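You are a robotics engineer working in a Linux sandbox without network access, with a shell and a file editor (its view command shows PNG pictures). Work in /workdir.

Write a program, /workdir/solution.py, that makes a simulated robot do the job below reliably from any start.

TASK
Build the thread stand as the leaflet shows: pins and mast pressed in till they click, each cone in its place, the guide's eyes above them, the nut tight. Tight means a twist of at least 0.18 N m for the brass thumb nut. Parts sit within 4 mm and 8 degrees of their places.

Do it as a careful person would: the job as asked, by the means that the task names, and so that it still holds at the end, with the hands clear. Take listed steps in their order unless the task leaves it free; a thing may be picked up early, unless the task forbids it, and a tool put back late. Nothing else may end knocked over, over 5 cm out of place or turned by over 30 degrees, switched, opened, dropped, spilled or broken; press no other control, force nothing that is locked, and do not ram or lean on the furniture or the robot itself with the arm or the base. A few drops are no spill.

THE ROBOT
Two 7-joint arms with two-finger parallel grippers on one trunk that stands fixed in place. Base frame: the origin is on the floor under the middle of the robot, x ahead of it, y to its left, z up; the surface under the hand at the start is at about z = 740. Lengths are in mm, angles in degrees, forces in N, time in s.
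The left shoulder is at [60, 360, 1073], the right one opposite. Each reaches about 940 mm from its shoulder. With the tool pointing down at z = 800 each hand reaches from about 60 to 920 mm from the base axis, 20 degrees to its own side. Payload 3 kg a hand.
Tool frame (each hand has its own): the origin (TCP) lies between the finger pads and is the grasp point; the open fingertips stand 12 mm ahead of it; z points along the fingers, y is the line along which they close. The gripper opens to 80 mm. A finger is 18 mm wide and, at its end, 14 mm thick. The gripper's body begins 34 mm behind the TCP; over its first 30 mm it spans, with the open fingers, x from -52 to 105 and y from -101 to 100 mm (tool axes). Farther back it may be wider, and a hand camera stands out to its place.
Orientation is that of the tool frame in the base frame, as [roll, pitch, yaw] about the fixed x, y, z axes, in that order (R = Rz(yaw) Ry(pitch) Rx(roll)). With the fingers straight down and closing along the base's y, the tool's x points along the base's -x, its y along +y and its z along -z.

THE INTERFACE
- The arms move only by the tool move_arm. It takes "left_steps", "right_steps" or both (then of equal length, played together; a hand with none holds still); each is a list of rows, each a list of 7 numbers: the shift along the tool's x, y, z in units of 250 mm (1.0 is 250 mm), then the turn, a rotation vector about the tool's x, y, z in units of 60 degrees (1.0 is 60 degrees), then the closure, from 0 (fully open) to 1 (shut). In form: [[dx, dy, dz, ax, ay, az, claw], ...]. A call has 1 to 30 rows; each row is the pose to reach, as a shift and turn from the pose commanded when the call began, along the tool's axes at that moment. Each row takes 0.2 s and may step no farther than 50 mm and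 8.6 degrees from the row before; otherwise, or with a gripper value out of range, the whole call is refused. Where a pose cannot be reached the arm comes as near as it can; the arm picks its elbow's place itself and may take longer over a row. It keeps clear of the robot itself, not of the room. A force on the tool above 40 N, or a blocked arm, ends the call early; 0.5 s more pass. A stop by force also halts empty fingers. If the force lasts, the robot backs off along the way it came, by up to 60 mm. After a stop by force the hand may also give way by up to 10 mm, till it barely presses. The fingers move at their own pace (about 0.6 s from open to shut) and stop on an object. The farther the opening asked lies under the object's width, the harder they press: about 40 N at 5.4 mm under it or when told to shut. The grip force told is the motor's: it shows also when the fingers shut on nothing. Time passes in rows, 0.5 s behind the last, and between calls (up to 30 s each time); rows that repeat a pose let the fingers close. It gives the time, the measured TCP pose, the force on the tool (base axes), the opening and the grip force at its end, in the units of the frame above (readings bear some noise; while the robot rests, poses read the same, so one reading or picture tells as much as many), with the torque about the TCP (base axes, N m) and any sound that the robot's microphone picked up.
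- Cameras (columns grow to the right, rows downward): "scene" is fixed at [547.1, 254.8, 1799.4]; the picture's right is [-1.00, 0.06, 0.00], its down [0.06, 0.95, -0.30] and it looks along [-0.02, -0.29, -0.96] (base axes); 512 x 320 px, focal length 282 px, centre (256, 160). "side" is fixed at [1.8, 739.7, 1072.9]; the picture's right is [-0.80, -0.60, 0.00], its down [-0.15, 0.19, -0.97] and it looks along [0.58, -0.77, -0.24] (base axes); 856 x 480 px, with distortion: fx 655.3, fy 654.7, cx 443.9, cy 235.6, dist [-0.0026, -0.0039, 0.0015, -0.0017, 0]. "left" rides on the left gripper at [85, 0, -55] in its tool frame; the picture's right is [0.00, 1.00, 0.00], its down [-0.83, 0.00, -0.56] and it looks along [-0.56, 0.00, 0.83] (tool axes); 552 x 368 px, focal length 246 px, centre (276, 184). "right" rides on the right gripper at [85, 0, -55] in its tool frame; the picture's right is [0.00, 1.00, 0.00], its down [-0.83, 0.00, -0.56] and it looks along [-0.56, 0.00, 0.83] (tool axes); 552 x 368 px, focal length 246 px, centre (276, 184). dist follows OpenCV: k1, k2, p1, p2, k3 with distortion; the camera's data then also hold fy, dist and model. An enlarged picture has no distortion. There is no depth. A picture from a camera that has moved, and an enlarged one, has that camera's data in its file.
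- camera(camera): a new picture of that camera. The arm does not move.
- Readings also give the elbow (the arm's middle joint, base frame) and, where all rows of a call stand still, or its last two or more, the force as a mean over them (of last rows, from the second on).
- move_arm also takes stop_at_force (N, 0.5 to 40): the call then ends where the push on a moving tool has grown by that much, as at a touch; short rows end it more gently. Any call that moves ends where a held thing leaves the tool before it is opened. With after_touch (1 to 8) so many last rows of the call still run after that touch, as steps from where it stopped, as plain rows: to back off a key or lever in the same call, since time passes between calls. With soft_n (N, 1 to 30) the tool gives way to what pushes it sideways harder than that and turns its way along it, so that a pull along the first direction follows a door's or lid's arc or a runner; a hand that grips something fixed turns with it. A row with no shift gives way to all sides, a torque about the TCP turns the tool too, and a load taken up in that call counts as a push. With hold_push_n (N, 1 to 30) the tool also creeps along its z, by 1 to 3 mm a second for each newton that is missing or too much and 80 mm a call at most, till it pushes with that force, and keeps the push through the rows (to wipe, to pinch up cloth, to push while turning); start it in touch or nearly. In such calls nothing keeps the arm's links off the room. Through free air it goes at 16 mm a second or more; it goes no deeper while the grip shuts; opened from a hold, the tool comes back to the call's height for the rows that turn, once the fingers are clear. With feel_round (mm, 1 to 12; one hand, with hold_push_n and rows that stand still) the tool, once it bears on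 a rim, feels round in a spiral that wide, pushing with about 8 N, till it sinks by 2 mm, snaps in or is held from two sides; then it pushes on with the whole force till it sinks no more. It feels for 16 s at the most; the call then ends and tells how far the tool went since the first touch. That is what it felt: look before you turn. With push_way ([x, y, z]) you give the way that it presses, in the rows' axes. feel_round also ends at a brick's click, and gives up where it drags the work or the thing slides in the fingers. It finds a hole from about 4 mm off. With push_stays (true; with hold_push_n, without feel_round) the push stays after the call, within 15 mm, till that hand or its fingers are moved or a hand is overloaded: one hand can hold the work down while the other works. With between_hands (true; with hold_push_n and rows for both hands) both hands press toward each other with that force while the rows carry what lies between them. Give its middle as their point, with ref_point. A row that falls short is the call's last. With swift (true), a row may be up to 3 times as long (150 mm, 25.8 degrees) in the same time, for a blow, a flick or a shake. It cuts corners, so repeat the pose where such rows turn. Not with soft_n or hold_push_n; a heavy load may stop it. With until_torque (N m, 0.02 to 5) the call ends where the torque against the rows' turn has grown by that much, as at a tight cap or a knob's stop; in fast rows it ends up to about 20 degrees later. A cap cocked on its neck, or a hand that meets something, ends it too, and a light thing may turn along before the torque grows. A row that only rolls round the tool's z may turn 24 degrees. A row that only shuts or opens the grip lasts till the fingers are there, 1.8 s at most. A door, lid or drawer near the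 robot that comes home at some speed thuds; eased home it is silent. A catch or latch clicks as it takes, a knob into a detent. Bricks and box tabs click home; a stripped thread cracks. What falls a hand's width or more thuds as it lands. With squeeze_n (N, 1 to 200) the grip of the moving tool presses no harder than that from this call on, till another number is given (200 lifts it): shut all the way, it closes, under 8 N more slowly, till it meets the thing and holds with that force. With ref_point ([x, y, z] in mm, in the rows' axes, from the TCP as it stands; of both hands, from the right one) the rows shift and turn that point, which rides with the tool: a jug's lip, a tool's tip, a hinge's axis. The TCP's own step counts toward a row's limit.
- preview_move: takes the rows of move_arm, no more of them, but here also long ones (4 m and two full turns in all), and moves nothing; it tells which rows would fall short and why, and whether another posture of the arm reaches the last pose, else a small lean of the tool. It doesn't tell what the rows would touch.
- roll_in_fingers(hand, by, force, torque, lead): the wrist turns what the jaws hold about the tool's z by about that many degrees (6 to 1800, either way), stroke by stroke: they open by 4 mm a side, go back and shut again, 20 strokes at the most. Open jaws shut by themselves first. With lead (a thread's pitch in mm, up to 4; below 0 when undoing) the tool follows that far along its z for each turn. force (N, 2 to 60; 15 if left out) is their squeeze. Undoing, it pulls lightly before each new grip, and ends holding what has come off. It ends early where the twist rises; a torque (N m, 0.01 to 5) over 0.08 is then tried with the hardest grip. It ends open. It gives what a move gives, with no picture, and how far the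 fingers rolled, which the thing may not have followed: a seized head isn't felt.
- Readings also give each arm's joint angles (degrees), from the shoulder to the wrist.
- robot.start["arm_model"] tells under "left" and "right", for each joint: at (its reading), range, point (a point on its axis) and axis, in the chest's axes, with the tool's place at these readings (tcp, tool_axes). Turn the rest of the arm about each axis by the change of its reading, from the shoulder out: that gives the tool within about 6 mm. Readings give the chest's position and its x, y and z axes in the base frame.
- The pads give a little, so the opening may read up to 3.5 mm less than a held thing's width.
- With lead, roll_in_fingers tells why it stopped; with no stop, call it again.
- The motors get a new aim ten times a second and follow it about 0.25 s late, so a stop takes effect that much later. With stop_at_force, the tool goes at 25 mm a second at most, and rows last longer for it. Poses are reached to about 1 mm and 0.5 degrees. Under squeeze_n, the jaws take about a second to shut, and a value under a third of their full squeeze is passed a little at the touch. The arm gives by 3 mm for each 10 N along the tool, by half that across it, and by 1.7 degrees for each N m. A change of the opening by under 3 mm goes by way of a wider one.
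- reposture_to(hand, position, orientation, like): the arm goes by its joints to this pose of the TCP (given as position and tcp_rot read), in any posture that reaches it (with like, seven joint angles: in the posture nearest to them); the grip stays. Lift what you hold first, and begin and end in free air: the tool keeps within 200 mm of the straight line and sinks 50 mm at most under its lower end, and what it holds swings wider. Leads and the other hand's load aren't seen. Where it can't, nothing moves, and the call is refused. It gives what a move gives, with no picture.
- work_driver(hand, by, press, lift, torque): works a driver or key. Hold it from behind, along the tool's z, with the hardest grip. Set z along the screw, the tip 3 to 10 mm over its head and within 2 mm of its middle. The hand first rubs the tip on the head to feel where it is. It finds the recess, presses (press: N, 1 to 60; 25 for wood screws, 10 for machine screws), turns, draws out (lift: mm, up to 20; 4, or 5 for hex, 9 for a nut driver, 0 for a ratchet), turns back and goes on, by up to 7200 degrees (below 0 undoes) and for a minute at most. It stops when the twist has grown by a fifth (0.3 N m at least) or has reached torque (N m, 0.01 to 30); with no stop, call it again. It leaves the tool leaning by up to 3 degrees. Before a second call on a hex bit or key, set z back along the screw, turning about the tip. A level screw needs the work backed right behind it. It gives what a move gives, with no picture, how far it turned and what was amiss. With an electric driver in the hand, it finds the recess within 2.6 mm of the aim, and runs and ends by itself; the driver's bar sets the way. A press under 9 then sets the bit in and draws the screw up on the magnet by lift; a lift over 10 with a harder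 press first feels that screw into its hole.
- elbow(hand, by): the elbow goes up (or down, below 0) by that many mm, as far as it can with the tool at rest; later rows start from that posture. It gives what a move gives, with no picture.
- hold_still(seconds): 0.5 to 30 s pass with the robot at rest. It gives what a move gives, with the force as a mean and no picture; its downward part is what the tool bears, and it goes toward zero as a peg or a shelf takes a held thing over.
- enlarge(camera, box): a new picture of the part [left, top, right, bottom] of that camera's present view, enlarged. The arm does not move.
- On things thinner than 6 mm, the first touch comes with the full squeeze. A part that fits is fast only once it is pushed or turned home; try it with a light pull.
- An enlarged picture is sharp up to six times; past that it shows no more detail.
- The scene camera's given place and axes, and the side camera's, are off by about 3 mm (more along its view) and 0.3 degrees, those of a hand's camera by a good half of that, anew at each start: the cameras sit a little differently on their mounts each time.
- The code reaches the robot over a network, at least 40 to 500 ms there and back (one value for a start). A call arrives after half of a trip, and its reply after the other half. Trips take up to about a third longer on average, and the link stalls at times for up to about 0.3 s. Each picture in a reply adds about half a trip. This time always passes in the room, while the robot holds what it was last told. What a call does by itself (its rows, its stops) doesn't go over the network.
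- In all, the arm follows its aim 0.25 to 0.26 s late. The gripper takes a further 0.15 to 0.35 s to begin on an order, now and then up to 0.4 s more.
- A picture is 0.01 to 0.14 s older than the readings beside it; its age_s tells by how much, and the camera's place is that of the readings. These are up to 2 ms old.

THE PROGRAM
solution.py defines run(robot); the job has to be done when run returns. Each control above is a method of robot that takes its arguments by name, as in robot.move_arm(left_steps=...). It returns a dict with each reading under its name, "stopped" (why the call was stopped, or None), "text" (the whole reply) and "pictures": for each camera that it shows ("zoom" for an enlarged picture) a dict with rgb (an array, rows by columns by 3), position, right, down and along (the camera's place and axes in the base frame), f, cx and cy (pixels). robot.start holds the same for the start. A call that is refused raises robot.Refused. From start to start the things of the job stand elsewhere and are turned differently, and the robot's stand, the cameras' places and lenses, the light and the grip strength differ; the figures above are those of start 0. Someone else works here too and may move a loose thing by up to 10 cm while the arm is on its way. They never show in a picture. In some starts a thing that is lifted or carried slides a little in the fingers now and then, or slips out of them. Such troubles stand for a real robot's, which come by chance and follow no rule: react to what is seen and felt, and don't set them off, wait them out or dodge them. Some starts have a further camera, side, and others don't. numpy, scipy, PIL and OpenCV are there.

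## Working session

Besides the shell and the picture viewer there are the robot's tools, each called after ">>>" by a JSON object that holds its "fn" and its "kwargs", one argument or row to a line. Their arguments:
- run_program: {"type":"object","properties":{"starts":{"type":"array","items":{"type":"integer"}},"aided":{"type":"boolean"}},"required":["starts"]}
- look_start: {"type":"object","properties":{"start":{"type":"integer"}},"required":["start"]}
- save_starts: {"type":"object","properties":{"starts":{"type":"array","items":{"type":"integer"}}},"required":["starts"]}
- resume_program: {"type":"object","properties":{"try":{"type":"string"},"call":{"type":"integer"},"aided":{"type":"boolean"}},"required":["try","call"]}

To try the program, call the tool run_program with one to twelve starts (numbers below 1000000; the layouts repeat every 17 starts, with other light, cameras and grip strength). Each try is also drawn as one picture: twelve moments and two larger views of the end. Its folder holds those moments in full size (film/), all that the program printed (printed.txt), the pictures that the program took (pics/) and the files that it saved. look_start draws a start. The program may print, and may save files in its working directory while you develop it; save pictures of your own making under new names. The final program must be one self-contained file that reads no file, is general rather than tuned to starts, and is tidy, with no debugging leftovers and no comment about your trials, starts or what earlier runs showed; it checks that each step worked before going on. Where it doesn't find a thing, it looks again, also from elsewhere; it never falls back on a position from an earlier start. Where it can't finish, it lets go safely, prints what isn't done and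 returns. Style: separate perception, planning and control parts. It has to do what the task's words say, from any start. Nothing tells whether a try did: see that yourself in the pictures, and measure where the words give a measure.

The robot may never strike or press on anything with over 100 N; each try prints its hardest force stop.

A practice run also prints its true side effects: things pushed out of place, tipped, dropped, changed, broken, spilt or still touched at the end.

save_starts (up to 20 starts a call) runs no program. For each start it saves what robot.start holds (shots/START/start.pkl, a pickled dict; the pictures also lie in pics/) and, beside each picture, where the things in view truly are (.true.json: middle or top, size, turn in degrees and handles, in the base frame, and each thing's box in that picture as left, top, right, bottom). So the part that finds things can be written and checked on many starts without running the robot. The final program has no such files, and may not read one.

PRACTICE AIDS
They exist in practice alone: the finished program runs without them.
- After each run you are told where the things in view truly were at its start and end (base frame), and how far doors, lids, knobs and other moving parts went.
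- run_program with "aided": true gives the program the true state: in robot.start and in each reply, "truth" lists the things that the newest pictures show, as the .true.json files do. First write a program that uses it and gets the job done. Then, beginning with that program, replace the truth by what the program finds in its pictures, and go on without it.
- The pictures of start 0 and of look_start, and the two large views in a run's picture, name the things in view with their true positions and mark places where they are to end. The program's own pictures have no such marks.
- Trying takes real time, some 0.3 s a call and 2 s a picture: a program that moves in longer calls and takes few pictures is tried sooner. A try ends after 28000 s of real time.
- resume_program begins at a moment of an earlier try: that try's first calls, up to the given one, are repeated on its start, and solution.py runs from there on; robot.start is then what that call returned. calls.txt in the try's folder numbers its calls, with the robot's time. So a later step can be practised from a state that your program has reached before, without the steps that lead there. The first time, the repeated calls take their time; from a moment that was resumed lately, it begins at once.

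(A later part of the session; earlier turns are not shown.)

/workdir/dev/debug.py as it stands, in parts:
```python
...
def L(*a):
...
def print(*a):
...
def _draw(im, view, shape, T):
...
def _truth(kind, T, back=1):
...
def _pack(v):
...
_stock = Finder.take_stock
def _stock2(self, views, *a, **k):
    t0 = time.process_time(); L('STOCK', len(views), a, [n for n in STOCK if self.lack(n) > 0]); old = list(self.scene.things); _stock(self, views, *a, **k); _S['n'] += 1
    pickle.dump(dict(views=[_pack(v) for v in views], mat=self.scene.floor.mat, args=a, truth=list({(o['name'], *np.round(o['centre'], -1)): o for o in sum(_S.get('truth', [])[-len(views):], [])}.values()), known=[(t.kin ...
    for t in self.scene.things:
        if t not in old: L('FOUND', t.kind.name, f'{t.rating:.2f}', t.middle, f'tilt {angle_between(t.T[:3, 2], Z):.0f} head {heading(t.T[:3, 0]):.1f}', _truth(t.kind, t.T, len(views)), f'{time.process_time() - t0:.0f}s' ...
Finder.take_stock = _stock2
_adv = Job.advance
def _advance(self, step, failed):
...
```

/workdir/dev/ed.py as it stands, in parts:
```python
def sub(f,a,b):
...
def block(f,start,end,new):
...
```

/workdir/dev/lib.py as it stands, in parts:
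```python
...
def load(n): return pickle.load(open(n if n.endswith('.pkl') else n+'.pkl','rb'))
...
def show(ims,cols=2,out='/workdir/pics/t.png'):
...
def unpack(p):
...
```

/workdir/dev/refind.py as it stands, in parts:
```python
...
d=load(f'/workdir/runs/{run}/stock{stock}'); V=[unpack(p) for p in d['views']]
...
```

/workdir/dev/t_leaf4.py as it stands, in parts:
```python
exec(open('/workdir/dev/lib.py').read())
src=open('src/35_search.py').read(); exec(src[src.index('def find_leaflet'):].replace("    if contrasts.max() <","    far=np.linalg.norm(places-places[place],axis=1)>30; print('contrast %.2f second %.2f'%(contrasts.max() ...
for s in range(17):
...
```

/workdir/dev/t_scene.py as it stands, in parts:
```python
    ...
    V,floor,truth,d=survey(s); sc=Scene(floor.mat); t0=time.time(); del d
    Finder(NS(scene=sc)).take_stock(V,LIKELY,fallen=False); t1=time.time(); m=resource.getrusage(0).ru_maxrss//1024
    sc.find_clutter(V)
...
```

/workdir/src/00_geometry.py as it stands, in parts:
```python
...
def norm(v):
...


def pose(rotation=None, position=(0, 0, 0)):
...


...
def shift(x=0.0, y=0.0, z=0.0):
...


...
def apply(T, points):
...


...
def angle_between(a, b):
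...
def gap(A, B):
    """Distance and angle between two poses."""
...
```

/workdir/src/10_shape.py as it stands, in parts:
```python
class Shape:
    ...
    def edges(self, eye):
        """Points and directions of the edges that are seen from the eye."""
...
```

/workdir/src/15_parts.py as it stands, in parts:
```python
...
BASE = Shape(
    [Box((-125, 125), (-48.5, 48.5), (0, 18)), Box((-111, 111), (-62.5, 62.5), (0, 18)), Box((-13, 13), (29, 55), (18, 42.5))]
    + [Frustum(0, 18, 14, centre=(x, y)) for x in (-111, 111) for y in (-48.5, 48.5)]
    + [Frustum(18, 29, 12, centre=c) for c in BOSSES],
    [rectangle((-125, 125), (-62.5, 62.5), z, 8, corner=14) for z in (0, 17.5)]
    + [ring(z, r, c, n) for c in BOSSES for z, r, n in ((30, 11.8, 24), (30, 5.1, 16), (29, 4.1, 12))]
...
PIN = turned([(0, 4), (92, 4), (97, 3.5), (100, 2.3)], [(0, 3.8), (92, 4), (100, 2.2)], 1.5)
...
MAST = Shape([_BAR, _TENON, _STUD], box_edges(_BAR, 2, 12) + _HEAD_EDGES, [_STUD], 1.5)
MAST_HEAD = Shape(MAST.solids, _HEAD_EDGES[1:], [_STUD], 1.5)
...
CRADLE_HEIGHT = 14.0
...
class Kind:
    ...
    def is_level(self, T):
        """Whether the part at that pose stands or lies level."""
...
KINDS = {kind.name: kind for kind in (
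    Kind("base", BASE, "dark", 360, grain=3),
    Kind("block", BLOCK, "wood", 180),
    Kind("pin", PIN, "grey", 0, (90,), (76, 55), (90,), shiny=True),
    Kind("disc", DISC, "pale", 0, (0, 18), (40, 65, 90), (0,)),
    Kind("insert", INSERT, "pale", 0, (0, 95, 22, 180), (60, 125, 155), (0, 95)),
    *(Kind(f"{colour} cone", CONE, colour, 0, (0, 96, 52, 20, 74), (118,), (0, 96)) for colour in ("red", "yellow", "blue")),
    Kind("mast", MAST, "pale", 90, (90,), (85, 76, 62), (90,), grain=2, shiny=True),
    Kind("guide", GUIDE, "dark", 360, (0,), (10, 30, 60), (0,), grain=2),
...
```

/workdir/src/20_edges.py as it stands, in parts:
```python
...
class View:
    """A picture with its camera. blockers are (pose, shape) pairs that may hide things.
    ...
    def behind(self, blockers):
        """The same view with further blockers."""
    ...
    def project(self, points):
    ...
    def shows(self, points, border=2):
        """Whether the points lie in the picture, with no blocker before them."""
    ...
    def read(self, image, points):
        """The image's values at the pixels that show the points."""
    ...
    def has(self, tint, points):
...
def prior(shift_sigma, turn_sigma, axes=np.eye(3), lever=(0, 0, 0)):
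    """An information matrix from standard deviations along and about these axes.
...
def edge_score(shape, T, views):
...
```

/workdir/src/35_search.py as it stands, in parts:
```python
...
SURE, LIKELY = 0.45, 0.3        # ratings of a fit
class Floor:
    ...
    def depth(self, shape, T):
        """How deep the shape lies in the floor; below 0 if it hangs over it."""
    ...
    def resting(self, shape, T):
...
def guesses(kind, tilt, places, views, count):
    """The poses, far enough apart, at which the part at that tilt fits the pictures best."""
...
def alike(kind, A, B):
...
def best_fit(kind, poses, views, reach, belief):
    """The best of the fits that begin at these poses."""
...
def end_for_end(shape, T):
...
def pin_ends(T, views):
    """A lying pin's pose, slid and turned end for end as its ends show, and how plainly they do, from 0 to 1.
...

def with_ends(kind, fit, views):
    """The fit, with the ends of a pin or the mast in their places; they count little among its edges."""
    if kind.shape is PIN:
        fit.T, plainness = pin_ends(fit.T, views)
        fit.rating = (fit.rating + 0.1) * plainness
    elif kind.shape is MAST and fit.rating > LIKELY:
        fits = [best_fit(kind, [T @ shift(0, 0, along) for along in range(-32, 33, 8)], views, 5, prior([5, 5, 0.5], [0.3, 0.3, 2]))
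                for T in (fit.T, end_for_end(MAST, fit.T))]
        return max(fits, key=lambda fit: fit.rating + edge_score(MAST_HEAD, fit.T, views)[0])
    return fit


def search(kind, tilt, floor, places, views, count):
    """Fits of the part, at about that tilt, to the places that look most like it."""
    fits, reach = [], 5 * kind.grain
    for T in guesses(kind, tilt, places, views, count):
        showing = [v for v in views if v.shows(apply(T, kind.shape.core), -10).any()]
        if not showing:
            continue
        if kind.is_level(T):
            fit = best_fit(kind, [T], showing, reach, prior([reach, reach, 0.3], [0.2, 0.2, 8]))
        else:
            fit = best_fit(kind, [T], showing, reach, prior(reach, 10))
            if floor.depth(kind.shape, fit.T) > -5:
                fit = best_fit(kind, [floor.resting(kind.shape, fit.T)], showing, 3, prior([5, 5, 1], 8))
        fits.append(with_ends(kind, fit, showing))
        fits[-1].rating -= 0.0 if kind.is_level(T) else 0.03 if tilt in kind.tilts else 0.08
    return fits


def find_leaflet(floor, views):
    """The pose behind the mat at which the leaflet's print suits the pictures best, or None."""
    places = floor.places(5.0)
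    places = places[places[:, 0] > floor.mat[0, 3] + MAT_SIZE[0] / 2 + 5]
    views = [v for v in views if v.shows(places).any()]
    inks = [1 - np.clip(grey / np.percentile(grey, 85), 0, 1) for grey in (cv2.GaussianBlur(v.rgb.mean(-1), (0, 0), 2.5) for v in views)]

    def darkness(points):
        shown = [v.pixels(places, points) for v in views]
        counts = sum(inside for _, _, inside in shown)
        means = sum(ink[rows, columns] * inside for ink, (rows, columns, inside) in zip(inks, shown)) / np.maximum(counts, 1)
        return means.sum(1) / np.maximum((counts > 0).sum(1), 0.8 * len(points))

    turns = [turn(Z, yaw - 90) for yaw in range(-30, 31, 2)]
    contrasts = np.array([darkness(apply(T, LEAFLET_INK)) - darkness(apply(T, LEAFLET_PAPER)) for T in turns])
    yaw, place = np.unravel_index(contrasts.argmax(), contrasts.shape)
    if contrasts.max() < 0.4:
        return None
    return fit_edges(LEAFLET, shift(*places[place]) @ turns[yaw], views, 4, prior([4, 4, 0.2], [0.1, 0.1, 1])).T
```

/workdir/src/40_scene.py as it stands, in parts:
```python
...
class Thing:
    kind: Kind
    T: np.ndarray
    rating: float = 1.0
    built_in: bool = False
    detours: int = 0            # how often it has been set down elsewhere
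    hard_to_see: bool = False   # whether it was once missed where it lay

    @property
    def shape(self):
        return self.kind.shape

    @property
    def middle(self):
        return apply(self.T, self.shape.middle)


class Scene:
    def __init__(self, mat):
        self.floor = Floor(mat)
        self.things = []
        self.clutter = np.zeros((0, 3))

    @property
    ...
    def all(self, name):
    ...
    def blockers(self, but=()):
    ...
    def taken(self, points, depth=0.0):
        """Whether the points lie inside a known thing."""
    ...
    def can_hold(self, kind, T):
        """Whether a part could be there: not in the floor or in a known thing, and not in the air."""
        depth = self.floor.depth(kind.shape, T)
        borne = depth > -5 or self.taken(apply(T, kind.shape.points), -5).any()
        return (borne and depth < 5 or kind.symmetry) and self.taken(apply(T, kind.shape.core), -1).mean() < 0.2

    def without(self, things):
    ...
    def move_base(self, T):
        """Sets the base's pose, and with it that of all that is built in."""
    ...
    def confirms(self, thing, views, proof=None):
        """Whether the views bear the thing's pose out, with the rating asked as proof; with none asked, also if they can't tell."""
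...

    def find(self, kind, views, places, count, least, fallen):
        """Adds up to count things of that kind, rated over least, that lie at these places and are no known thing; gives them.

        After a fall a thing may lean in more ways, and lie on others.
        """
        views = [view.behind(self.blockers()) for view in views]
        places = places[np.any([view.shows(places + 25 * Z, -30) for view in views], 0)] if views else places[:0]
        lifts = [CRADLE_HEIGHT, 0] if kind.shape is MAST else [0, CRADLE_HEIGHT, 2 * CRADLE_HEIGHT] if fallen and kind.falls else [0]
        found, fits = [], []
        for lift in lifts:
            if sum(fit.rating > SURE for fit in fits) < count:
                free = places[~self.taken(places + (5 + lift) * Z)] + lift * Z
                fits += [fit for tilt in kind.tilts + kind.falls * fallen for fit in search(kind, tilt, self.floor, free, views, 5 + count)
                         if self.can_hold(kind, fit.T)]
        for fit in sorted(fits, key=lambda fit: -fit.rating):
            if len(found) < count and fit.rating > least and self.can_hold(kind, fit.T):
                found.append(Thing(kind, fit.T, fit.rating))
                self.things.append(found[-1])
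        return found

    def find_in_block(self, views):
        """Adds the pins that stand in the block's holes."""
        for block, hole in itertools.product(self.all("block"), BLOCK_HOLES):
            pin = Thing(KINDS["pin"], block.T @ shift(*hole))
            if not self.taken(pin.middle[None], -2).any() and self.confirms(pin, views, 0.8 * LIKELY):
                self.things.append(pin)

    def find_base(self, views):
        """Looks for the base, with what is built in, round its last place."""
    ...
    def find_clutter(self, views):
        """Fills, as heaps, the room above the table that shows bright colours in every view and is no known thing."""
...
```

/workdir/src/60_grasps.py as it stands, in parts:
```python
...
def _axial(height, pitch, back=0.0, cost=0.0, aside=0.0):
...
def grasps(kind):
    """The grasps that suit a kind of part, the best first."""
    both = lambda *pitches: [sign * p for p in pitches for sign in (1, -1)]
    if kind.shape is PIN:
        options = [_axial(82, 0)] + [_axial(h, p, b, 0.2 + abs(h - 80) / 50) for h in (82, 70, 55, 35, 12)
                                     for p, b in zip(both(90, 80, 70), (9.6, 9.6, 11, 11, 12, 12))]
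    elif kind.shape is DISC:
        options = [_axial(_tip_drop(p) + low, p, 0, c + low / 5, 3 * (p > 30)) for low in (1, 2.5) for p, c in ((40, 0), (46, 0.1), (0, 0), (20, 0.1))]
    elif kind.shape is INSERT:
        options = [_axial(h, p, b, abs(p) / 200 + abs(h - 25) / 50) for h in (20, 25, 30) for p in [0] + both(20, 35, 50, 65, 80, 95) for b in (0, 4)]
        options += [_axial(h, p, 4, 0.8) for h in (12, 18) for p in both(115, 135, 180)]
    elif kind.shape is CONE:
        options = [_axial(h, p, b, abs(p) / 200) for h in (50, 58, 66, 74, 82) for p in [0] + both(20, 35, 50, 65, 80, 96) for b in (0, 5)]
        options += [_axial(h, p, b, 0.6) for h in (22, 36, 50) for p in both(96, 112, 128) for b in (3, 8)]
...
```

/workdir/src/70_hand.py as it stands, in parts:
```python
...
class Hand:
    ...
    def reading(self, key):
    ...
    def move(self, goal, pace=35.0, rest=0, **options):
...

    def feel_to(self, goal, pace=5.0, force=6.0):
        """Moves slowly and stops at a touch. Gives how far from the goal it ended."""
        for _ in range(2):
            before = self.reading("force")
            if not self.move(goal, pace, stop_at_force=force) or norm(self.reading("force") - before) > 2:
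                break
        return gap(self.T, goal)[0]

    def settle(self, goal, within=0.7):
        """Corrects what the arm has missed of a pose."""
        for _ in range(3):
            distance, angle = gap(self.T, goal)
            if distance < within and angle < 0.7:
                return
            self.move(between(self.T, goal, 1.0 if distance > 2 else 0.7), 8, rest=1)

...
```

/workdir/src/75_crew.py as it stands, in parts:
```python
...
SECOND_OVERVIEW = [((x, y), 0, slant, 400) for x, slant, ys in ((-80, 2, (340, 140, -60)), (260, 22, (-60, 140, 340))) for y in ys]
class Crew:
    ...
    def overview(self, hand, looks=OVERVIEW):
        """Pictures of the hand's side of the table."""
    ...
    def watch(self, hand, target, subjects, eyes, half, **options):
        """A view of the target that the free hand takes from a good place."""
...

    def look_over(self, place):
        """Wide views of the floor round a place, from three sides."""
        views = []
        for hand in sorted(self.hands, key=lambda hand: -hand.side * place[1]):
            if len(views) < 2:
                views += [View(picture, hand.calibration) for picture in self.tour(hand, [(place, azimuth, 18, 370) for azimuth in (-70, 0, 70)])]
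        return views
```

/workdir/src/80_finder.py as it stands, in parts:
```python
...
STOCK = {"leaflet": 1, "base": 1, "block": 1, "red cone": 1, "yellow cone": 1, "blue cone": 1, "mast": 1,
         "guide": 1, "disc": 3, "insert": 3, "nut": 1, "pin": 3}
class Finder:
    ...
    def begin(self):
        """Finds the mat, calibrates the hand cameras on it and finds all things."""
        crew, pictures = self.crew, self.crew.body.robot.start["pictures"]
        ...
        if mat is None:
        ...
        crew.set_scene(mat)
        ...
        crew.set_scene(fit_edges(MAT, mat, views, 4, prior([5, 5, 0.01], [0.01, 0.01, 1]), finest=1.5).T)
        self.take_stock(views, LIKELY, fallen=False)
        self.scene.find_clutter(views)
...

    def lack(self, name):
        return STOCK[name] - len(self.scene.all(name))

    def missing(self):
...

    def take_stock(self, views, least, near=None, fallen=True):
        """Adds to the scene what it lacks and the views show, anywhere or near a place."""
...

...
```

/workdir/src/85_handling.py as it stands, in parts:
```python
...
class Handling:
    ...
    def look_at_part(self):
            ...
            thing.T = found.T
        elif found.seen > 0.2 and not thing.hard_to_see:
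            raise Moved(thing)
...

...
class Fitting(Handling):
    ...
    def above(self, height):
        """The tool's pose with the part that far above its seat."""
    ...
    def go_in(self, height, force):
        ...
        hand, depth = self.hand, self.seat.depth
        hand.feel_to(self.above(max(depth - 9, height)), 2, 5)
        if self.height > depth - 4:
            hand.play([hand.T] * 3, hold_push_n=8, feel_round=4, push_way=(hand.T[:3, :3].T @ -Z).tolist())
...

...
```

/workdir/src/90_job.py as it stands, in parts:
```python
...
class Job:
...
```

```bash
cd /workdir; sed -n '696,702p' runs/030_start42/log.txt | cut -c1-200; grep -a -B9 -A3 "fingers met something" runs/030_start42/log.txt | cut -c1-190; grep -a -B6 -A3 "fingers did not get" runs/030_start42/log.txt | cut -c1-190; echo 41; grep -a -E "PLAN|FOUND|PRINT|STOCK|DROP|part " runs/030_start41/log.txt | cut -c1-170 | sed -n '/DROP blue/,$p'; echo 46;  grep -a -B3 "blue cone is not where" runs/030_start46/log.txt | cut -c1-190; grep -a -B9 "fingers met something" runs/030_start46/log.txt | cut -c1-190
```

```text
  c646 t1337 r move 2  [617.1, 105.4, 966.1] F [0.6, 0.5, -0.3] op 11.3 g42 ey -285  
  c647 t1338 r move 2  [616.9, 104.5, 966.2] F [0.2, 0.3, -0.5] op 11.3 g42 ey -286  
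  c648 t1340 r move 6 {'stop_at_force': 5} [616.9, 104.7, 955.6] F [0.6, 1.4, -1.2] op 11.3 g42 ey -284  
  c649 t1342 r move 8 {'stop_at_force': 12} [617.4, 105.2, 939.7] F [-0.8, -0.5, 7.2] op 11.3 g42 ey -282  
  c650 t1343 r move 5 {'stop_at_force': 16} [619.6, 101.9, 937.9] F [-0.9, -1.9, -0.8] op 11.4 g42 ey -284 stopped in row 4 (right hand): the force on the tool passed its limit at 40 N (the readings a
  c651 t1345 r move 1  [618.7, 104.1, 938.8] F [-0.1, -0.5, -0.3] op 23.2 g0 ey -282  
  c652 t1347 r move 5 {'stop_at_force': 12} [630.0, 60.7, 941.3] F [0.1, -0.1, 0.1] op 23.2 g0 ey -303  
FOUND insert 0.70 [527.63 -85.51 762.05] tilt 95 head 43.8 ERR [-0.4  0.5  0. ] tilt 95 10s
STEP right insert call 407 cpu 243
PLAN insert [ 445. -371.  759.] seat right cost 1.30 pitch 35 h 28 op 42 slide 0 out [0. 0. 0.] pick y -120 place z [-0.49  0.3  -0.82] 9s
  c408 t879 r move 5  [442.9, -245.7, 997.9] F [0.8, 0.0, -0.1] op 41.5 g0 ey -390  
  c409 t880 r repo 0  [443.2, -257.0, 987.8] F [-0.4, -0.5, -0.3] op 41.5 g0 ey -372  
  c410 t884 r move 15  [443.3, -370.4, 826.1] F [0.6, 0.8, 0.3] op 41.5 g0 ey -361  
f046 part insert r 0.58 seen 1.00 at [ 445.36 -371.58  740.02] d [ 0.4  -0.41 -0.04] [-0.  0.  0.] sd [0.5 0.5 0.7] tilt 0.2 ERR [0.4 0.4 0. ] tilt 0
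  c412 t885 r move 3  [443.5, -371.3, 814.2] F [-0.1, -0.9, 0.6] op 41.5 g0 ey -359  
  c413 t888 r move 6 {'stop_at_force': 6.0} [443.3, -369.1, 768.0] F [-0.8, 0.3, 0.2] op 41.5 g0 ey -353  
PRINT the fingers met something at the insert; trying again
  c414 t890 r move 5 {'stop_at_force': 15} [443.8, -369.4, 810.5] F [0.3, 0.3, 0.0] op 41.5 g0 ey -357  
  c415 t891 r move 1  [443.7, -369.4, 810.4] F [-0.1, -0.7, -0.6] op 41.5 g0 ey -357  
  c416 t895 r move 17  [437.4, -351.8, 934.4] F [0.3, -1.3, -0.5] op 41.5 g0 ey -393  
  c131 t296 r move 3  [474.8, 70.3, 817.6] F [0.7, -0.5, -0.9] op 21.8 g0 ey -222  
  c132 t297 r move 2  [475.4, 69.7, 817.8] F [-0.3, -0.4, -0.3] op 21.8 g0 ey -222  
  c133 t300 r move 6 {'stop_at_force': 6.0} [473.8, 68.1, 773.5] F [0.6, 0.3, 0.2] op 21.8 g0 ey -203  
  c134 t301 r move 2  [475.8, 68.6, 773.0] F [-0.1, 0.1, 1.0] op 21.8 g0 ey -204  
  c135 t302 r move 1  [476.0, 68.5, 775.6] F [-1.6, -1.5, 6.3] op 0.0 g33 ey -204  
  c136 t304 r move 1  [475.9, 68.5, 775.7] F [0.2, 0.2, -0.7] op 21.7 g0 ey -204  
PRINT the fingers did not get hold of the pin; trying again
  c137 t306 r move 5 {'stop_at_force': 15} [477.3, 68.8, 812.6] F [-0.6, 0.3, 0.3] op 21.7 g0 ey -221  
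  c138 t307 r move 1  [477.2, 68.9, 812.5] F [-0.4, -0.7, 0.0] op 21.7 g0 ey -221  
  c139 t311 r move 16  [381.9, -440.8, 1121.9] F [0.2, -0.5, -0.5] op 21.7 g0 ey -357  
41
DROP blue cone 4 5 [ 604.27 -107.82  921.18]
PRINT (practice) let go of the blue cone; trying again
STOCK 3 (0.45, array([ 604.27160466, -107.82206168,  749.03042956])) ['blue cone', 'pin']
FOUND blue cone 0.55 [ 721.65 -165.1   767.58] tilt 103 head -122.0 ERR [ 0.7 -1.1 -0.4] tilt 104 54s
FOUND pin 0.46 [ 754.86 -102.94  802.78] tilt 52 head 100.2 ERR [201.9  27.1 -14.2] tilt 2 54s
STOCK 15 (0.3,) ['pin']
FOUND pin 0.31 [ 382.6  -165.93  766.33] tilt 90 head 176.3 ERR [-170.4  -35.9  -50.7] tilt 2 332s
PLAN blue cone [ 722. -165.  768.] detour right cost 2.52 pitch -96 h 35 op 67 slide 0 out [0. 0. 0.] pick y 149 place z [-0.  0. -1.] 4s
f045 part blue cone r 0.48 seen 1.00 at [ 693.01 -205.45  778.8 ] d [-0.48  0.47 -1.12] [-0.4  0.3 -0. ] sd [0.6 0.6 0.7] tilt 103.7 ERR [ 0.1 -0.6 -1.1] tilt 104
PLAN blue cone [549. 155. 773.] seat left cost 1.47 pitch 96 h 66 op 60 slide 0 out [0. 0. 0.] pick y 45 place z [ 0.25 -0.96  0.11] 5s
f047 part blue cone r 0.06 seen 1.00 at [585.02 119.32 778.16] d [0. 0. 0.] [0. 0. 0.] sd [5.  5.  1.1] tilt 96.0 ERR [11.2 13.2  0.7] tilt 97
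PRINT the blue cone is not where it was; trying again
STOCK 3 (0.45, array([549.19793789, 155.20739167, 749.03042956])) ['blue cone']
FOUND blue cone 0.64 [538.91 141.64 773.24] tilt 96 head -47.6 ERR [ 0.9 -0.4  1.2] tilt 97 5s
PLAN blue cone [539. 142. 773.] seat left cost 1.48 pitch 96 h 66 op 60 slide 0 out [0. 0. 0.] pick y 41 place z [ 0.25 -0.96  0.11] 3s
f049 part blue cone r 0.54 seen 1.00 at [571.76 104.44 779.49] d [-0.46  0.7  -1.07] [-1.8 -1.6 -0.1] sd [0.6 0.6 0.7] tilt 98.4 ERR [ 0.5  0.3 -0.1] tilt 97
PRINT blue cone: done
PLAN mast [378. 144. 768.] seat right cost 0.87 pitch 90 h 170 op 26 slide 0 out [0. 0. 0.] pick y -180 place z [ 0.  1. -0.] 1s
f053 part mast r 0.42 seen 0.68 at [377.66 286.45 767.59] d [-0.71  1.38  0.05] [ 0.  -0.  -0.2] sd [0.5 2.7 0.7] tilt 89.8 ERR [-0.4  1.2 -0.8] tilt 90
DROP mast 25 41 [545.75  16.88 976.11]
PRINT (practice) let go of the mast; trying again
STOCK 3 (0.45, array([545.7518219 ,  16.88438166, 749.03042956])) ['mast', 'pin']
FOUND mast 0.51 [601.68  90.33 756.96] tilt 89 head 78.3 ERR [ 1.7  1.3 -0. ] tilt 89 31s
FOUND pin 0.65 [563.44 147.96 752.56] tilt 90 head -57.9 ERR [-1.6 -1.  -0.4] tilt 90 31s
PLAN None  23s
STOCK 3 (0.45, array([601.68200946,  90.33116288, 749.03042956])) []
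PRINT there is no way to take the mast; trying again
PLAN pin [563. 147. 753.] detour left cost 0.87 pitch 90 h 82 op 22 slide 0 out [0. 0. 0.] pick y 33 place z [-0.  0. -1.] 29s
f056 part pin r 0.47 seen 1.00 at [591.83 105.38 752.66] d [ 1.88  0.59 -0.06] [ 0.   0.  -0.4] sd [0.6 0.7 0.7] tilt 89.9 ERR [ 0.1 -1.4 -0.3] tilt 90
PLAN mast [601.  90. 757.] push left cost 0.00 pitch 0.0 h 23 op 0 slide 0.0 out [-49.  27.   0.] pick y 61  8s
f058 part mast r 0.54 seen 0.34 at [739.48  55.79 752.01] d [ 0.98 -1.   -0.06] [-4.5  1.4  0.1] sd [3.4 1.1 1.1] tilt 88.2 ERR [ 2.3  0.1 -0.5] tilt 89
PRINT the mast is not where it was; trying again
STOCK 3 (0.45, array([553.12092229, 115.89081734, 749.03042956])) ['mast']
FOUND mast 0.53 [599.34  96.84 755.79] tilt 89 head -148.4 ERR [ 1.3 -1.2 -1.2] tilt 89 18s
PLAN mast [599.  97. 756.] seat left cost 1.58 pitch 90 h 205 op 26 slide 0 out [0. 0. 0.] pick y 79 place z [-0. -1.  0.] 0s
f060 part mast r 0.53 seen 0.69 at [737.4   70.54 754.16] d [-0.59  0.52 -0.02] [ 0.   0.  -0.1] sd [0.6 0.6 0.7] tilt 88.8 ERR [ 0.8 -0.6  0.1] tilt 89
PRINT mast: done
PLAN guide [ 393. -172.  754.] seat left cost 0.46 pitch 0.0 h 14 op 28 slide 0 out [0. 0. 0.] pick y 95 place z [ 0. -0. -1.] 1s
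f066 part guide r 0.65 seen 1.00 at [ 363.77 -174.01  748.96] d [ 0.79  0.52 -0.13] [ 0.  0. -0.] sd [0.6 0.6 0.6] tilt 0.2 ERR [ 1.1 -0.4  0. ] tilt 0
DROP guide 10 27 [ 379.19 -124.25  939.45]
PRINT (practice) let go of the guide; trying again
STOCK 3 (0.45, array([ 379.18852751, -124.25250539,  749.03042956])) ['guide']
FOUND guide 0.63 [ 382.74 -118.41  754.08] tilt 0 head 31.0 ERR [-0.3 -0.4  0.1] tilt 0 18s
PLAN guide [ 383. -118.  754.] seat left cost 0.26 pitch 0.0 h 14 op 28 slide 0 out [0. 0. 0.] pick y 31 place z [ 0. -0. -1.] 1s
f068 part guide r 0.60 seen 1.00 at [367.68 -91.83 748.97] d [ 0.65  0.43 -0.1 ] [0. 0. 0.] sd [0.6 0.6 0.6] tilt 0.0 ERR [ 0.4  0.  -0. ] tilt 0
PRINT guide: done
PLAN nut [426. -36. 755.] seat left cost 0.42 pitch 0 h 16 op 42 slide 0 out [0. 0. 0.] pick y 60 place z [ 0. -0. -1.] 0s
f073 part nut r 0.51 seen 1.00 at [425.98 -35.03 749.13] d [-0.34  0.6   0.08] [-0. -0.  0.] sd [0.6 0.5 0.7] tilt 0.2 ERR [-0.  -0.   0.1] tilt 0
DROP nut 5 13 [ 424.64  -35.28 1005.73]
PRINT (practice) let go of the nut; trying again
STOCK 3 (0.45, array([424.63531185, -35.28143567, 749.03042956])) ['nut']
FOUND nut 0.75 [423.86 -35.33 756.05] tilt 0 head 0.0 ERR [-0.1 -0.3  0. ] tilt 0 4s
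PLAN nut [424. -35. 756.] seat left cost 0.41 pitch 0 h 16 op 42 slide 0 out [0. 0. 0.] pick y 60 place z [ 0. -0. -1.] 0s
f075 part nut r 0.52 seen 1.00 at [424.14 -34.74 749.11] d [0.28 0.6  0.07] [-0. -0.  0.] sd [0.6 0.5 0.7] tilt 0.0 ERR [0.1 0.3 0.1] tilt 0
PRINT nut: done
PRINT Not done: left pin, middle pin, left disc, middle disc, left insert, middle insert, red cone, yellow cone
46
  c485 t1250 r repo 0  [509.1, 1.1, 963.7] F [-0.3, -0.6, 0.4] op 59.4 g0 ey -266  
  c486 t1251 r move 4  [535.1, 80.8, 896.4] F [-0.4, -0.1, 0.6] op 59.4 g0 ey -210  
f065 part blue cone r 0.27 seen 0.61 at [562.5   52.93 777.23] d [ 0.17 -1.33 -0.36] [-0.3  0.1 -0.1] sd [0.9 0.7 0.9] tilt 31.1 ERR [-0.6 -0.7 -0.2] tilt 31
PRINT the blue cone is not where it was; trying again
STOCK 3 (0.45, array([753.24375618, 191.20640801, 749.09154694])) []
PRINT SKIPPING: there is no way to take the pin
STEP middle disc call 193 cpu 2274
PLAN disc [447. 359. 752.] seat left cost 0.88 pitch 40 h 16 op 70 slide 0 out [0. 0. 0.] pick y 105 place z [-0.45 -0.46 -0.77] 2s
  c194 t682 l move 16  [449.2, 359.8, 820.4] F [0.7, 0.8, -0.1] op 69.6 g0 ey 372  
f025 part disc r 0.74 seen 1.00 at [446.84 359.31 749.15] d [-0.04 -0.17 -0.03] [-0.  0.  0.] sd [0.5 0.5 0.6] tilt 0.2 ERR [-0.3  0.3  0.2] tilt 0
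  c196 t683 l move 3  [450.2, 360.2, 809.9] F [-1.1, 0.2, -0.9] op 69.6 g0 ey 371  
  c197 t686 l move 6 {'stop_at_force': 6.0} [449.9, 361.1, 772.1] F [0.0, 0.0, 0.6] op 69.7 g0 ey 377 stopped in row 6 (left hand): the force on the tool changed by as much as was asked; the
  c198 t686 l move 1 {'stop_at_force': 6.0} [450.2, 361.1, 772.1] F [0.8, 0.5, 1.1] op 69.6 g0 ey 377 stopped in row 1 (left hand): the force on the tool changed by as much as was asked; the
PRINT the fingers met something at the disc; trying again
```

```bash
cd /workdir; export OMP_NUM_THREADS=1 OPENBLAS_NUM_THREADS=1; cp -r src backup/src_030
cat dev/refind.py; ls runs/030_start41/stock* runs/030_start46/stock* runs/030_start42/stock* | tr '\n' ' '; cat dev/ed.py
```

```text
"""refind.py RUN STOCK [-p]: redo take_stock on a stock pickle"""
import sys; sys.path.insert(0,'/workdir/dev')
from lib import *
from types import SimpleNamespace as NS
cv2.setNumThreads(1)
run,stock=sys.argv[1:3]
d=load(f'/workdir/runs/{run}/stock{stock}'); V=[unpack(p) for p in d['views']]
sc=Scene(d['mat']); sc.things=[Thing(KINDS[n],T) for n,T in d['known']]; sc.base.built_in=True; sc.move_base(sc.base.T); old=list(sc.things)
near=next((a for a in d['args'] if np.ndim(a)),None)
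_s=search
def search(kind,tilt,floor,places,views,count):
    t=time.time(); f=_s(kind,tilt,floor,places,views,count)
    if '-v' in sys.argv: print(kind.name,tilt,f'{time.time()-t:.1f}s',[(round(float(x.rating),2),*apply(x.T,kind.shape.middle).round().astype(int).tolist(),int(sc.can_hold(kind,x.T))) for x in sorted(f,key=lambda x:-x.rating)[:3]])
    return f
import lib; lib.search=search
t0=time.time(); Finder(NS(scene=sc)).take_stock(V,LIKELY,near)
new=[t for t in sc.things if t not in old]
for t in new:
    print('FOUND',t.kind.name,round(t.rating,2),t.middle,'axis',t.T[:3,2],f'{time.time()-t0:.0f}s')
    if t.shape is PIN: print([(round(float(pin_ends(t.T,[v])[0][:3,2]@t.T[:3,2])),round(pin_ends(t.T,[v])[1],1)) for v in V])
print([ (o['name'],o['centre'],o['tilt']) for o in d.get('truth',[]) if any(NAME.get(n,'#') in o['name'] for n in STOCK if sum(k==n for k,_ in d['known'])<STOCK[n])])
if '-p' in sys.argv: show([draw(v,[(t.shape,t.T) for t in new],1) for v in V[:6]],3)
runs/030_start41/stock001.pkl runs/030_start41/stock003.pkl runs/030_start41/stock004.pkl runs/030_start41/stock006.pkl runs/030_start41/stock012.pkl runs/030_start41/stock014.pkl runs/030_start41/stock015.pkl runs/030_start41/stock017.pkl runs/030_start41/stock018.pkl runs/030_start41/stock019.pkl runs/030_start41/stock020.pkl runs/030_start41/stock022.pkl runs/030_start41/stock023.pkl runs/030_start41/stock025.pkl runs/030_start41/stock026.pkl runs/030_start41/stock028.pkl runs/030_start41/stock029.pkl runs/030_start41/stock031.pkl runs/030_start41/stock032.pkl runs/030_start41/stock043.pkl runs/030_start41/stock044.pkl runs/030_start41/stock048.pkl runs/030_start41/stock054.pkl runs/030_start41/stock055.pkl runs/030_start41/stock059.pkl runs/030_start41/stock067.pkl runs/030_start41/stock074.pkl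 runs/030_start42/stock001.pkl runs/030_start42/stock009.pkl runs/030_start42/stock011.pkl runs/030_start42/stock013.pkl runs/030_start42/stock026.pkl runs/030_start42/stock045.pkl runs/030_start42/stock047.pkl runs/030_start42/stock065.pkl runs/030_start42/stock072.pkl runs/030_start42/stock084.pkl runs/030_start46/stock001.pkl runs/030_start46/stock003.pkl runs/030_start46/stock007.pkl runs/030_start46/stock013.pkl runs/030_start46/stock018.pkl runs/030_start46/stock019.pkl runs/030_start46/stock020.pkl runs/030_start46/stock021.pkl runs/030_start46/stock022.pkl runs/030_start46/stock023.pkl runs/030_start46/stock024.pkl runs/030_start46/stock026.pkl runs/030_start46/stock028.pkl runs/030_start46/stock038.pkl runs/030_start46/stock064.pkl runs/030_start46/stock066.pkl runs/030_start46/stock072.pkl runs/030_start46/stock078.pkl runs/030_start46/stock084.pkl def sub(f,a,b):
    f='/workdir/'+f; s=open(f).read(); assert s.count(a)==1,(f,a[:60],s.count(a)); open(f,'w').write(s.replace(a,b))
def block(f,start,end,new):
    f='/workdir/'+f; s=open(f).read(); i=s.index(start); j=s.index(end,i) if end else len(s); open(f,'w').write(s[:i]+new+s[j:])
```

```bash
cd /workdir; export OMP_NUM_THREADS=1 OPENBLAS_NUM_THREADS=1; cat > /tmp/e.py <<'E'
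exec(open('/workdir/dev/ed.py').read())
f='src/35_search.py'
block(f,'def with_ends(','def find_leaflet(','''def with_ends(kind, fit, views):
    """The fit, with the ends of a lying pin or mast in their places; they count little among its edges."""
    lying = fit.T[2, 2] < 0.9
    if lying and kind.shape is PIN:
        fit.T, plainness = pin_ends(fit.T, views)
        fit.rating = (fit.rating + 0.1) * plainness
    elif lying and kind.shape is MAST and fit.rating > LIKELY:
        fits = [best_fit(kind, [T @ shift(0, 0, along) for along in range(-32, 33, 8)], views, 5, prior([5, 5, 0.5], [0.3, 0.3, 2]))
                for T in (fit.T, end_for_end(MAST, fit.T))]
        return max(fits, key=lambda fit: fit.rating + edge_score(MAST_HEAD, fit.T, views)[0])
    return fit


def refined(kind, T, floor, views, level, reach):
    """The fit that begins at T, of a part that is level or of one that may lean in any way."""
    if level:
        return with_ends(kind, best_fit(kind, [T], views, reach, prior([reach, reach, 0.3], [0.2, 0.2, 8])), views)
    fit = best_fit(kind, [T], views, reach, prior(reach, 10))
    if floor.depth(kind.shape, fit.T) > -5:
        fit = best_fit(kind, [floor.resting(kind.shape, fit.T)], views, 3, prior([5, 5, 1], 8))
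    fit = with_ends(kind, fit, views)
    fit.rating -= 0.03
    return fit


def search(kind, tilt, floor, places, views, count):
    """Fits of the part, at about that tilt, to the places that look most like it."""
    fits = []
    for T in guesses(kind, tilt, places, views, count):
        showing = [v for v in views if v.shows(apply(T, kind.shape.core), -10).any()]
        if showing:
            fits.append(refined(kind, T, floor, showing, kind.is_level(T), 5 * kind.grain))
            fits[-1].rating -= 0.05 * (tilt in kind.falls)
    return fits


''')
f='src/40_scene.py'
sub(f,'''    hard_to_see: bool = False   # whether it was once missed where it lay
''','''    reviews: int = 0            # how often it has been missed and then found where it was
''')
sub(f,'''        self.things = []
''','''        self.things = []
        self.phantoms = []      # things that were looked for in vain where they seemed to be
''')
sub(f,'''        borne = depth > -5 or self.taken(apply(T, kind.shape.points), -5).any()
''','''        borne = depth > -5 or self.without(self.all("leaflet")).taken(apply(T, kind.shape.points), -5).any()
''')
block(f,'    def find(self','    def find_in_block','''    def candidates(self, kind, views, places, count, fallen):
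        """Things of that kind that the views seem to show at these places and that are not known, the likelier first.

        After a fall a thing may lean in more ways, and lie on others.
        """
        views = [view.behind(self.blockers()) for view in views]
        places = places[np.any([view.shows(places + 25 * Z, -30) for view in views], 0)] if views else places[:0]
        lifts = [CRADLE_HEIGHT, 0] if kind.shape is MAST else [0, CRADLE_HEIGHT, 2 * CRADLE_HEIGHT] if fallen and kind.falls else [0]
        trust = lambda fit: fit.rating - 0.2 * sum(other.kind is kind and alike(kind, fit.T, other.T) for other in self.phantoms)
        for lift in lifts:
            free = places[~self.taken(places + (5 + lift) * Z)] + lift * Z
            if lift and kind.shape is not MAST:
                free = free[self.without(self.all("leaflet")).taken(free, -min(kind.shape.radius, 40))]
            fits = [fit for tilt in kind.tilts + kind.falls * fallen for fit in search(kind, tilt, self.floor, free, views, 5 + count)]
            for fit in sorted(fits, key=trust, reverse=True):
                if trust(fit) > LIKELY and self.can_hold(kind, fit.T):
                    yield Thing(kind, fit.T, trust(fit))

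    def add(self, thing):
        self.things.append(thing)
        if thing.shape is BASE:
            thing.built_in = True
            self.move_base(thing.T)

''')
sub(f,'''                self.things.append(pin)
''','''                self.add(pin)
''')
sub('src/15_parts.py','(90,), (76, 55), (90,), shiny=True)','(90,), (0, 76, 55), (90,), shiny=True)')
sub('src/15_parts.py','(90,), (85, 76, 62), (90,), grain=2','(90,), (0, 85, 76, 62), (90,), grain=2')
f='src/80_finder.py'
block(f,'        self.take_stock(views, LIKELY, fallen=False)','    def lack(','''        self.take_stock(views, fallen=False)
        self.scene.find_clutter(views)
        if self.missing():
            self.search_everywhere()

''')
block(f,'    def take_stock(',None,'''    def take_stock(self, views, near=None, fallen=True):
        """Adds to the scene what it lacks and the views show, anywhere or near a place."""
        scene = self.scene
        if self.lack("leaflet") > 0 and (T := find_leaflet(scene.floor, views)) is not None:
            scene.add(Thing(KINDS["leaflet"], T))
        for name in STOCK:
            kind = KINDS[name]
            if name == "pin" and self.lack(name) > 0:
                scene.find_in_block(views)
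            if name == "leaflet" or self.lack(name) <= 0:
                continue
            for thing in scene.candidates(kind, views, scene.floor.places(4.0 * kind.grain, near, 300), self.lack(name), fallen):
                plain = thing.rating > SURE and not (fallen and kind.falls)
                if plain or self.examine(thing):
                    scene.add(thing)
                if self.lack(name) == 0:
                    break

    def examine(self, thing):
        """Whether close views from two sides bear the thing out. They improve its pose."""
        scene, kind = self.scene, thing.kind
        views = [view.behind(scene.blockers(but=[thing])) for view in self.crew.look_closely(thing)]
        if not views:
            return thing.rating > SURE
        fit = max((refined(kind, thing.T, scene.floor, views, level, 7 * kind.grain) for level in {kind.is_level(thing.T), False}),
                  key=lambda fit: fit.rating)
        if fit.rating > 1.2 * LIKELY and scene.without([thing]).can_hold(kind, fit.T):
            thing.T, thing.rating = fit.T, fit.rating
            return True
        scene.phantoms.append(thing)
        return fit.seen < 0.25 and thing.rating > SURE

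    def search_everywhere(self, views=()):
        """Each hand looks over the table anew, from places between its first ones and beyond the middle."""
        crew = self.crew
        more = [View(picture, hand.calibration) for hand in crew.hands for picture in crew.overview(hand, SECOND_OVERVIEW)]
        self.take_stock([*views, *more])
        if self.missing():
            self.scene.phantoms.clear()

    def review(self, thing):
        """Looks round a thing's last place and finds anew whatever is not where it was."""
        crew, scene = self.crew, self.scene
        place = np.r_[thing.middle[:2], scene.floor.mat[2, 3]]
        views = crew.look_over(place)
        if not scene.confirms(scene.base, views) or thing is scene.base:
            scene.find_base(views)
        for other in [other for other in scene.things if other.kind.name != "leaflet" and not other.built_in]:
            if not (self.still_there(thing, views) if other is thing else scene.confirms(other, views)):
                scene.things.remove(other)
        self.take_stock(views, place)
        if self.missing():
            self.search_everywhere(views)

    def still_there(self, thing, views):
        """Whether a thing that gave trouble is where it was. One that keeps giving trouble is looked for afresh."""
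        thing.reviews += 1
        if thing.reviews > 2:
            self.scene.phantoms.append(thing)
        return thing.reviews <= 2 and self.scene.confirms(thing, views, SURE) and (not thing.kind.falls or self.examine(thing))
''')
f='src/75_crew.py'
sub(f,'''    def look_over(self, place):
        """Wide views of the floor round a place, from three sides."""
        views = []
        for hand in sorted(self.hands, key=lambda hand: -hand.side * place[1]):
''','''    def nearest_first(self, place):
        return sorted(self.hands, key=lambda hand: -hand.side * place[1])

    def look_closely(self, thing):
        """Enlarged views of a thing, from two sides."""
        views = []
        for hand in self.nearest_first(thing.middle):
            for _ in range(2 - len(views)):
                eyes = [view.eye for view in views]
                views += filter(None, [self.watch(hand, thing.middle, [thing], eyes, thing.shape.radius + 15, slants=(15, 30))])
        return views

    def look_over(self, place):
        """Wide views of the floor round a place, from three sides."""
        views = []
        for hand in self.nearest_first(place):
''')
f='src/85_handling.py'
sub(f,"not thing.hard_to_see","not thing.reviews")
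sub(f,'''        hand.feel_to(self.above(max(depth - 9, height)), 2, 5)
''','''        if self.height > depth - 8:
            hand.feel_to(self.above(max(depth - 9, height)), 2, 5)
''')
f='src/70_hand.py'
block(f,'    def feel_to(','    def settle(','''    def feel_to(self, goal, pace=5.0, force=6.0):
        """Moves slowly and stops at a touch. Gives how far short of the goal a touch has stopped it."""
        for _ in range(2):
            before = self.reading("force")
            if not self.move(goal, pace, stop_at_force=force):
                return 0.0
            if norm(self.reading("force") - before) > 2:
                break
        return gap(self.T, goal)[0]

''')
f='src/60_grasps.py'
sub(f,'''[_axial(h, p, b, 0.2 + abs(h - 80) / 50) for h in (82, 70, 55, 35, 12)
                                     for p, b in zip(both(90, 80, 70), (9.6, 9.6, 11, 11, 12, 12))]''','''[_axial(h, p, b - deeper, 0.5 - deeper / 15 + abs(h - 80) / 50) for h in (82, 70, 55, 35, 12)
                                     for p, b in zip(both(90, 80, 70), (9.6, 9.6, 11, 11, 12, 12)) for deeper in (0, 5)]''')
f='dev/debug.py'
sub(f,"_adv = Job.advance",'''_exam = Finder.examine
def _exam2(self, thing):
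    r0, m0 = thing.rating, thing.middle; look = self.crew.look_closely; kept = []
    self.crew.look_closely = lambda t: kept.extend(look(t)) or kept
    try: ok = _exam(self, thing)
    finally: del self.crew.look_closely
    _S['n'] += 1; os.makedirs('fits', exist_ok=True); tag = f"f{_S['n']:03d}"; ims = []
    L(tag, 'EXAM', thing.kind.name, ok, len(kept), f'r {r0:.2f}->{thing.rating:.2f}', m0.round(), '->', thing.middle.round(1), f'tilt {angle_between(thing.T[:3, 2], Z):.0f}', _truth(thing.kind, thing.T, 2))
    for v in kept:
        im = (255 * (v.rgb / 255.) ** .7).astype(np.uint8); _draw(im, v.behind(self.scene.blockers(but=[thing])), thing.shape, thing.T); ims.append(im[::-1, ::-1])
    if ims: cv2.imwrite(f'fits/{tag}_exam.jpg', np.hstack(ims)[..., ::-1])
    pickle.dump(dict(things=[(t.kind.name, t.T) for t in self.scene.things if t is not thing], thing=(thing.kind.name, thing.T), mat=self.scene.floor.mat, views=[_pack(v) for v in kept]), open(f'fits/{tag}.pkl', 'wb'))
    return ok
Finder.examine = _exam2
_adv = Job.advance''')
sub(f,"""old = list(self.scene.things); _stock(self, views, *a, **k); _S['n'] += 1""","""old = list(self.scene.things); seen = sum(_S.get('truth', [])[-len(views):], []); _stock(self, views, *a, **k); _S['n'] += 1""")
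sub(f,"for o in sum(_S.get('truth', [])[-len(views):], [])}","for o in seen}")
sub(f,"_truth(t.kind, t.T, len(views))","_truth(t.kind, t.T, 15)")
sub('dev/refind.py',"Finder(NS(scene=sc)).take_stock(V,LIKELY,near)","Finder.examine=lambda s,t:print('  examine',t.kind.name,round(t.rating,2),t.middle.round(),round(angle_between(t.T[:3,2],Z)),f'{time.time()-t0:.0f}s') or any(norm(t.middle-o['centre'])<12 for o in d['truth']); Finder(NS(scene=sc)).take_stock(V,near)")
sub('dev/t_scene.py',"Finder(NS(scene=sc)).take_stock(V,LIKELY,fallen=False)","Finder.examine=lambda s,t:print('  examine',t.kind.name,round(t.rating,2),t.middle.round()) or any(norm(t.middle-o['centre'])<12 for o in truth); Finder(NS(scene=sc)).take_stock(V,fallen=False)")
E
python3 /tmp/e.py; grep -n "hard_to_see\|scene.find(" src/*; (for s in 003 006 012; do python3 dev/refind.py 030_start41 $s; done > /tmp/r1 2>&1 &); for s in 003 007; do python3 dev/refind.py 030_start46 $s; done; sleep 20; cat /tmp/r1
```

```text
  examine pin 0.48 [721. 170. 803.] 65 60s
[('steel spool pin', [589.0, 420.0, 804.0], 0), ('steel spool pin', [590.0, 380.0, 804.0], 0), ('steel spool pin', [548.0, 277.0, 799.0], 0)]
  examine pin 0.36 [536. 246. 768.] 74 17s
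FOUND pin 0.36 [535.81 245.6  767.5 ] axis [-0.09 -0.96  0.28] 17s
[(1, 0.9), (1, 0.6), (1, 0.0)]
[('steel spool pin', [589.0, 420.0, 804.0], 0), ('steel spool pin', [542.0, 82.0, 777.0], 98), ('steel spool pin', [535.0, 243.0, 768.0], 72)]
  examine pin 0.44 [560.  78. 771.] 90 19s
  examine pin 0.42 [559.  78. 771.] 90 19s
[('steel spool pin', [648.0, 260.0, 804.0], 0), ('steel spool pin', [648.0, 220.0, 804.0], 0), ('steel spool pin', [597.0, 103.0, 799.0], 0)]
  examine pin 0.69 [574.   9. 817.] 0 14s
FOUND pin 0.69 [573.73   8.66 817.1 ] axis [-0.  0.  1.] 14s
[(1, 0.8), (1, 1.0), (1, 1.0)]
[('steel spool pin', [648.0, 260.0, 804.0], 0), ('steel spool pin', [573.0, 9.0, 817.0], 0), ('steel spool pin', [597.0, 103.0, 799.0], 0)]
  examine pin 0.46 [ 500. -139.  778.] 72 19s
  examine pin 0.45 [ 541. -127.  831.] 0 19s
  examine pin 0.31 [ 414. -126.  766.] 90 19s
  examine pin 0.41 [ 541. -127.  845.] 0 24s
[('steel spool pin', [551.0, -130.0, 817.0], 1), ('steel spool pin', [573.0, 9.0, 817.0], 0), ('steel spool pin', [597.0, 103.0, 799.0], 0)]
```

```bash
cd /workdir; export OMP_NUM_THREADS=1 OPENBLAS_NUM_THREADS=1; python3 - <<'E'
exec(open('/workdir/dev/lib.py').read())
ims=[]
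for run,st,c in (('030_start41','003',(597,103,749)),('030_start46','003',(548,277,749))):
    d=load(f'/workdir/runs/{run}/stock{st}'); V=[unpack(p) for p in d['views']]; T=shift(*c)
    f=best_fit(KINDS['pin'],[T],V,3,prior([3,3,.3],[.2,.2,1])); print(f.rating,f.score,[v.has('grey',apply(f.T,PIN.core)).mean() for v in V],[v.has('green',apply(f.T,PIN.core)).mean() for v in V])
    for v in V:
        u=v.project(apply(T,[0,0,50])).astype(int); im=np.pad((255*(v.rgb/255.)**.7).astype(np.uint8),((60,60),(60,60),(0,0)))
        ims.append(cv2.resize(im[u[1]:u[1]+120,u[0]:u[0]+120],None,fx=3,fy=3,interpolation=cv2.INTER_CUBIC))
show(ims,3)
E
```

```text
0.3892186614139141 0.3892186614139141 [np.float64(0.03333333333333333), np.float64(0.06666666666666667), np.float64(0.03333333333333333)] [np.float64(0.9666666666666667), np.float64(0.9333333333333333), np.float64(0.9666666666666667)]
0.4873244865139872 0.4873244865139872 [np.float64(0.03333333333333333), np.float64(0.03333333333333333), np.float64(0.0)] [np.float64(0.9666666666666667), np.float64(0.9666666666666667), np.float64(1.0)]
```

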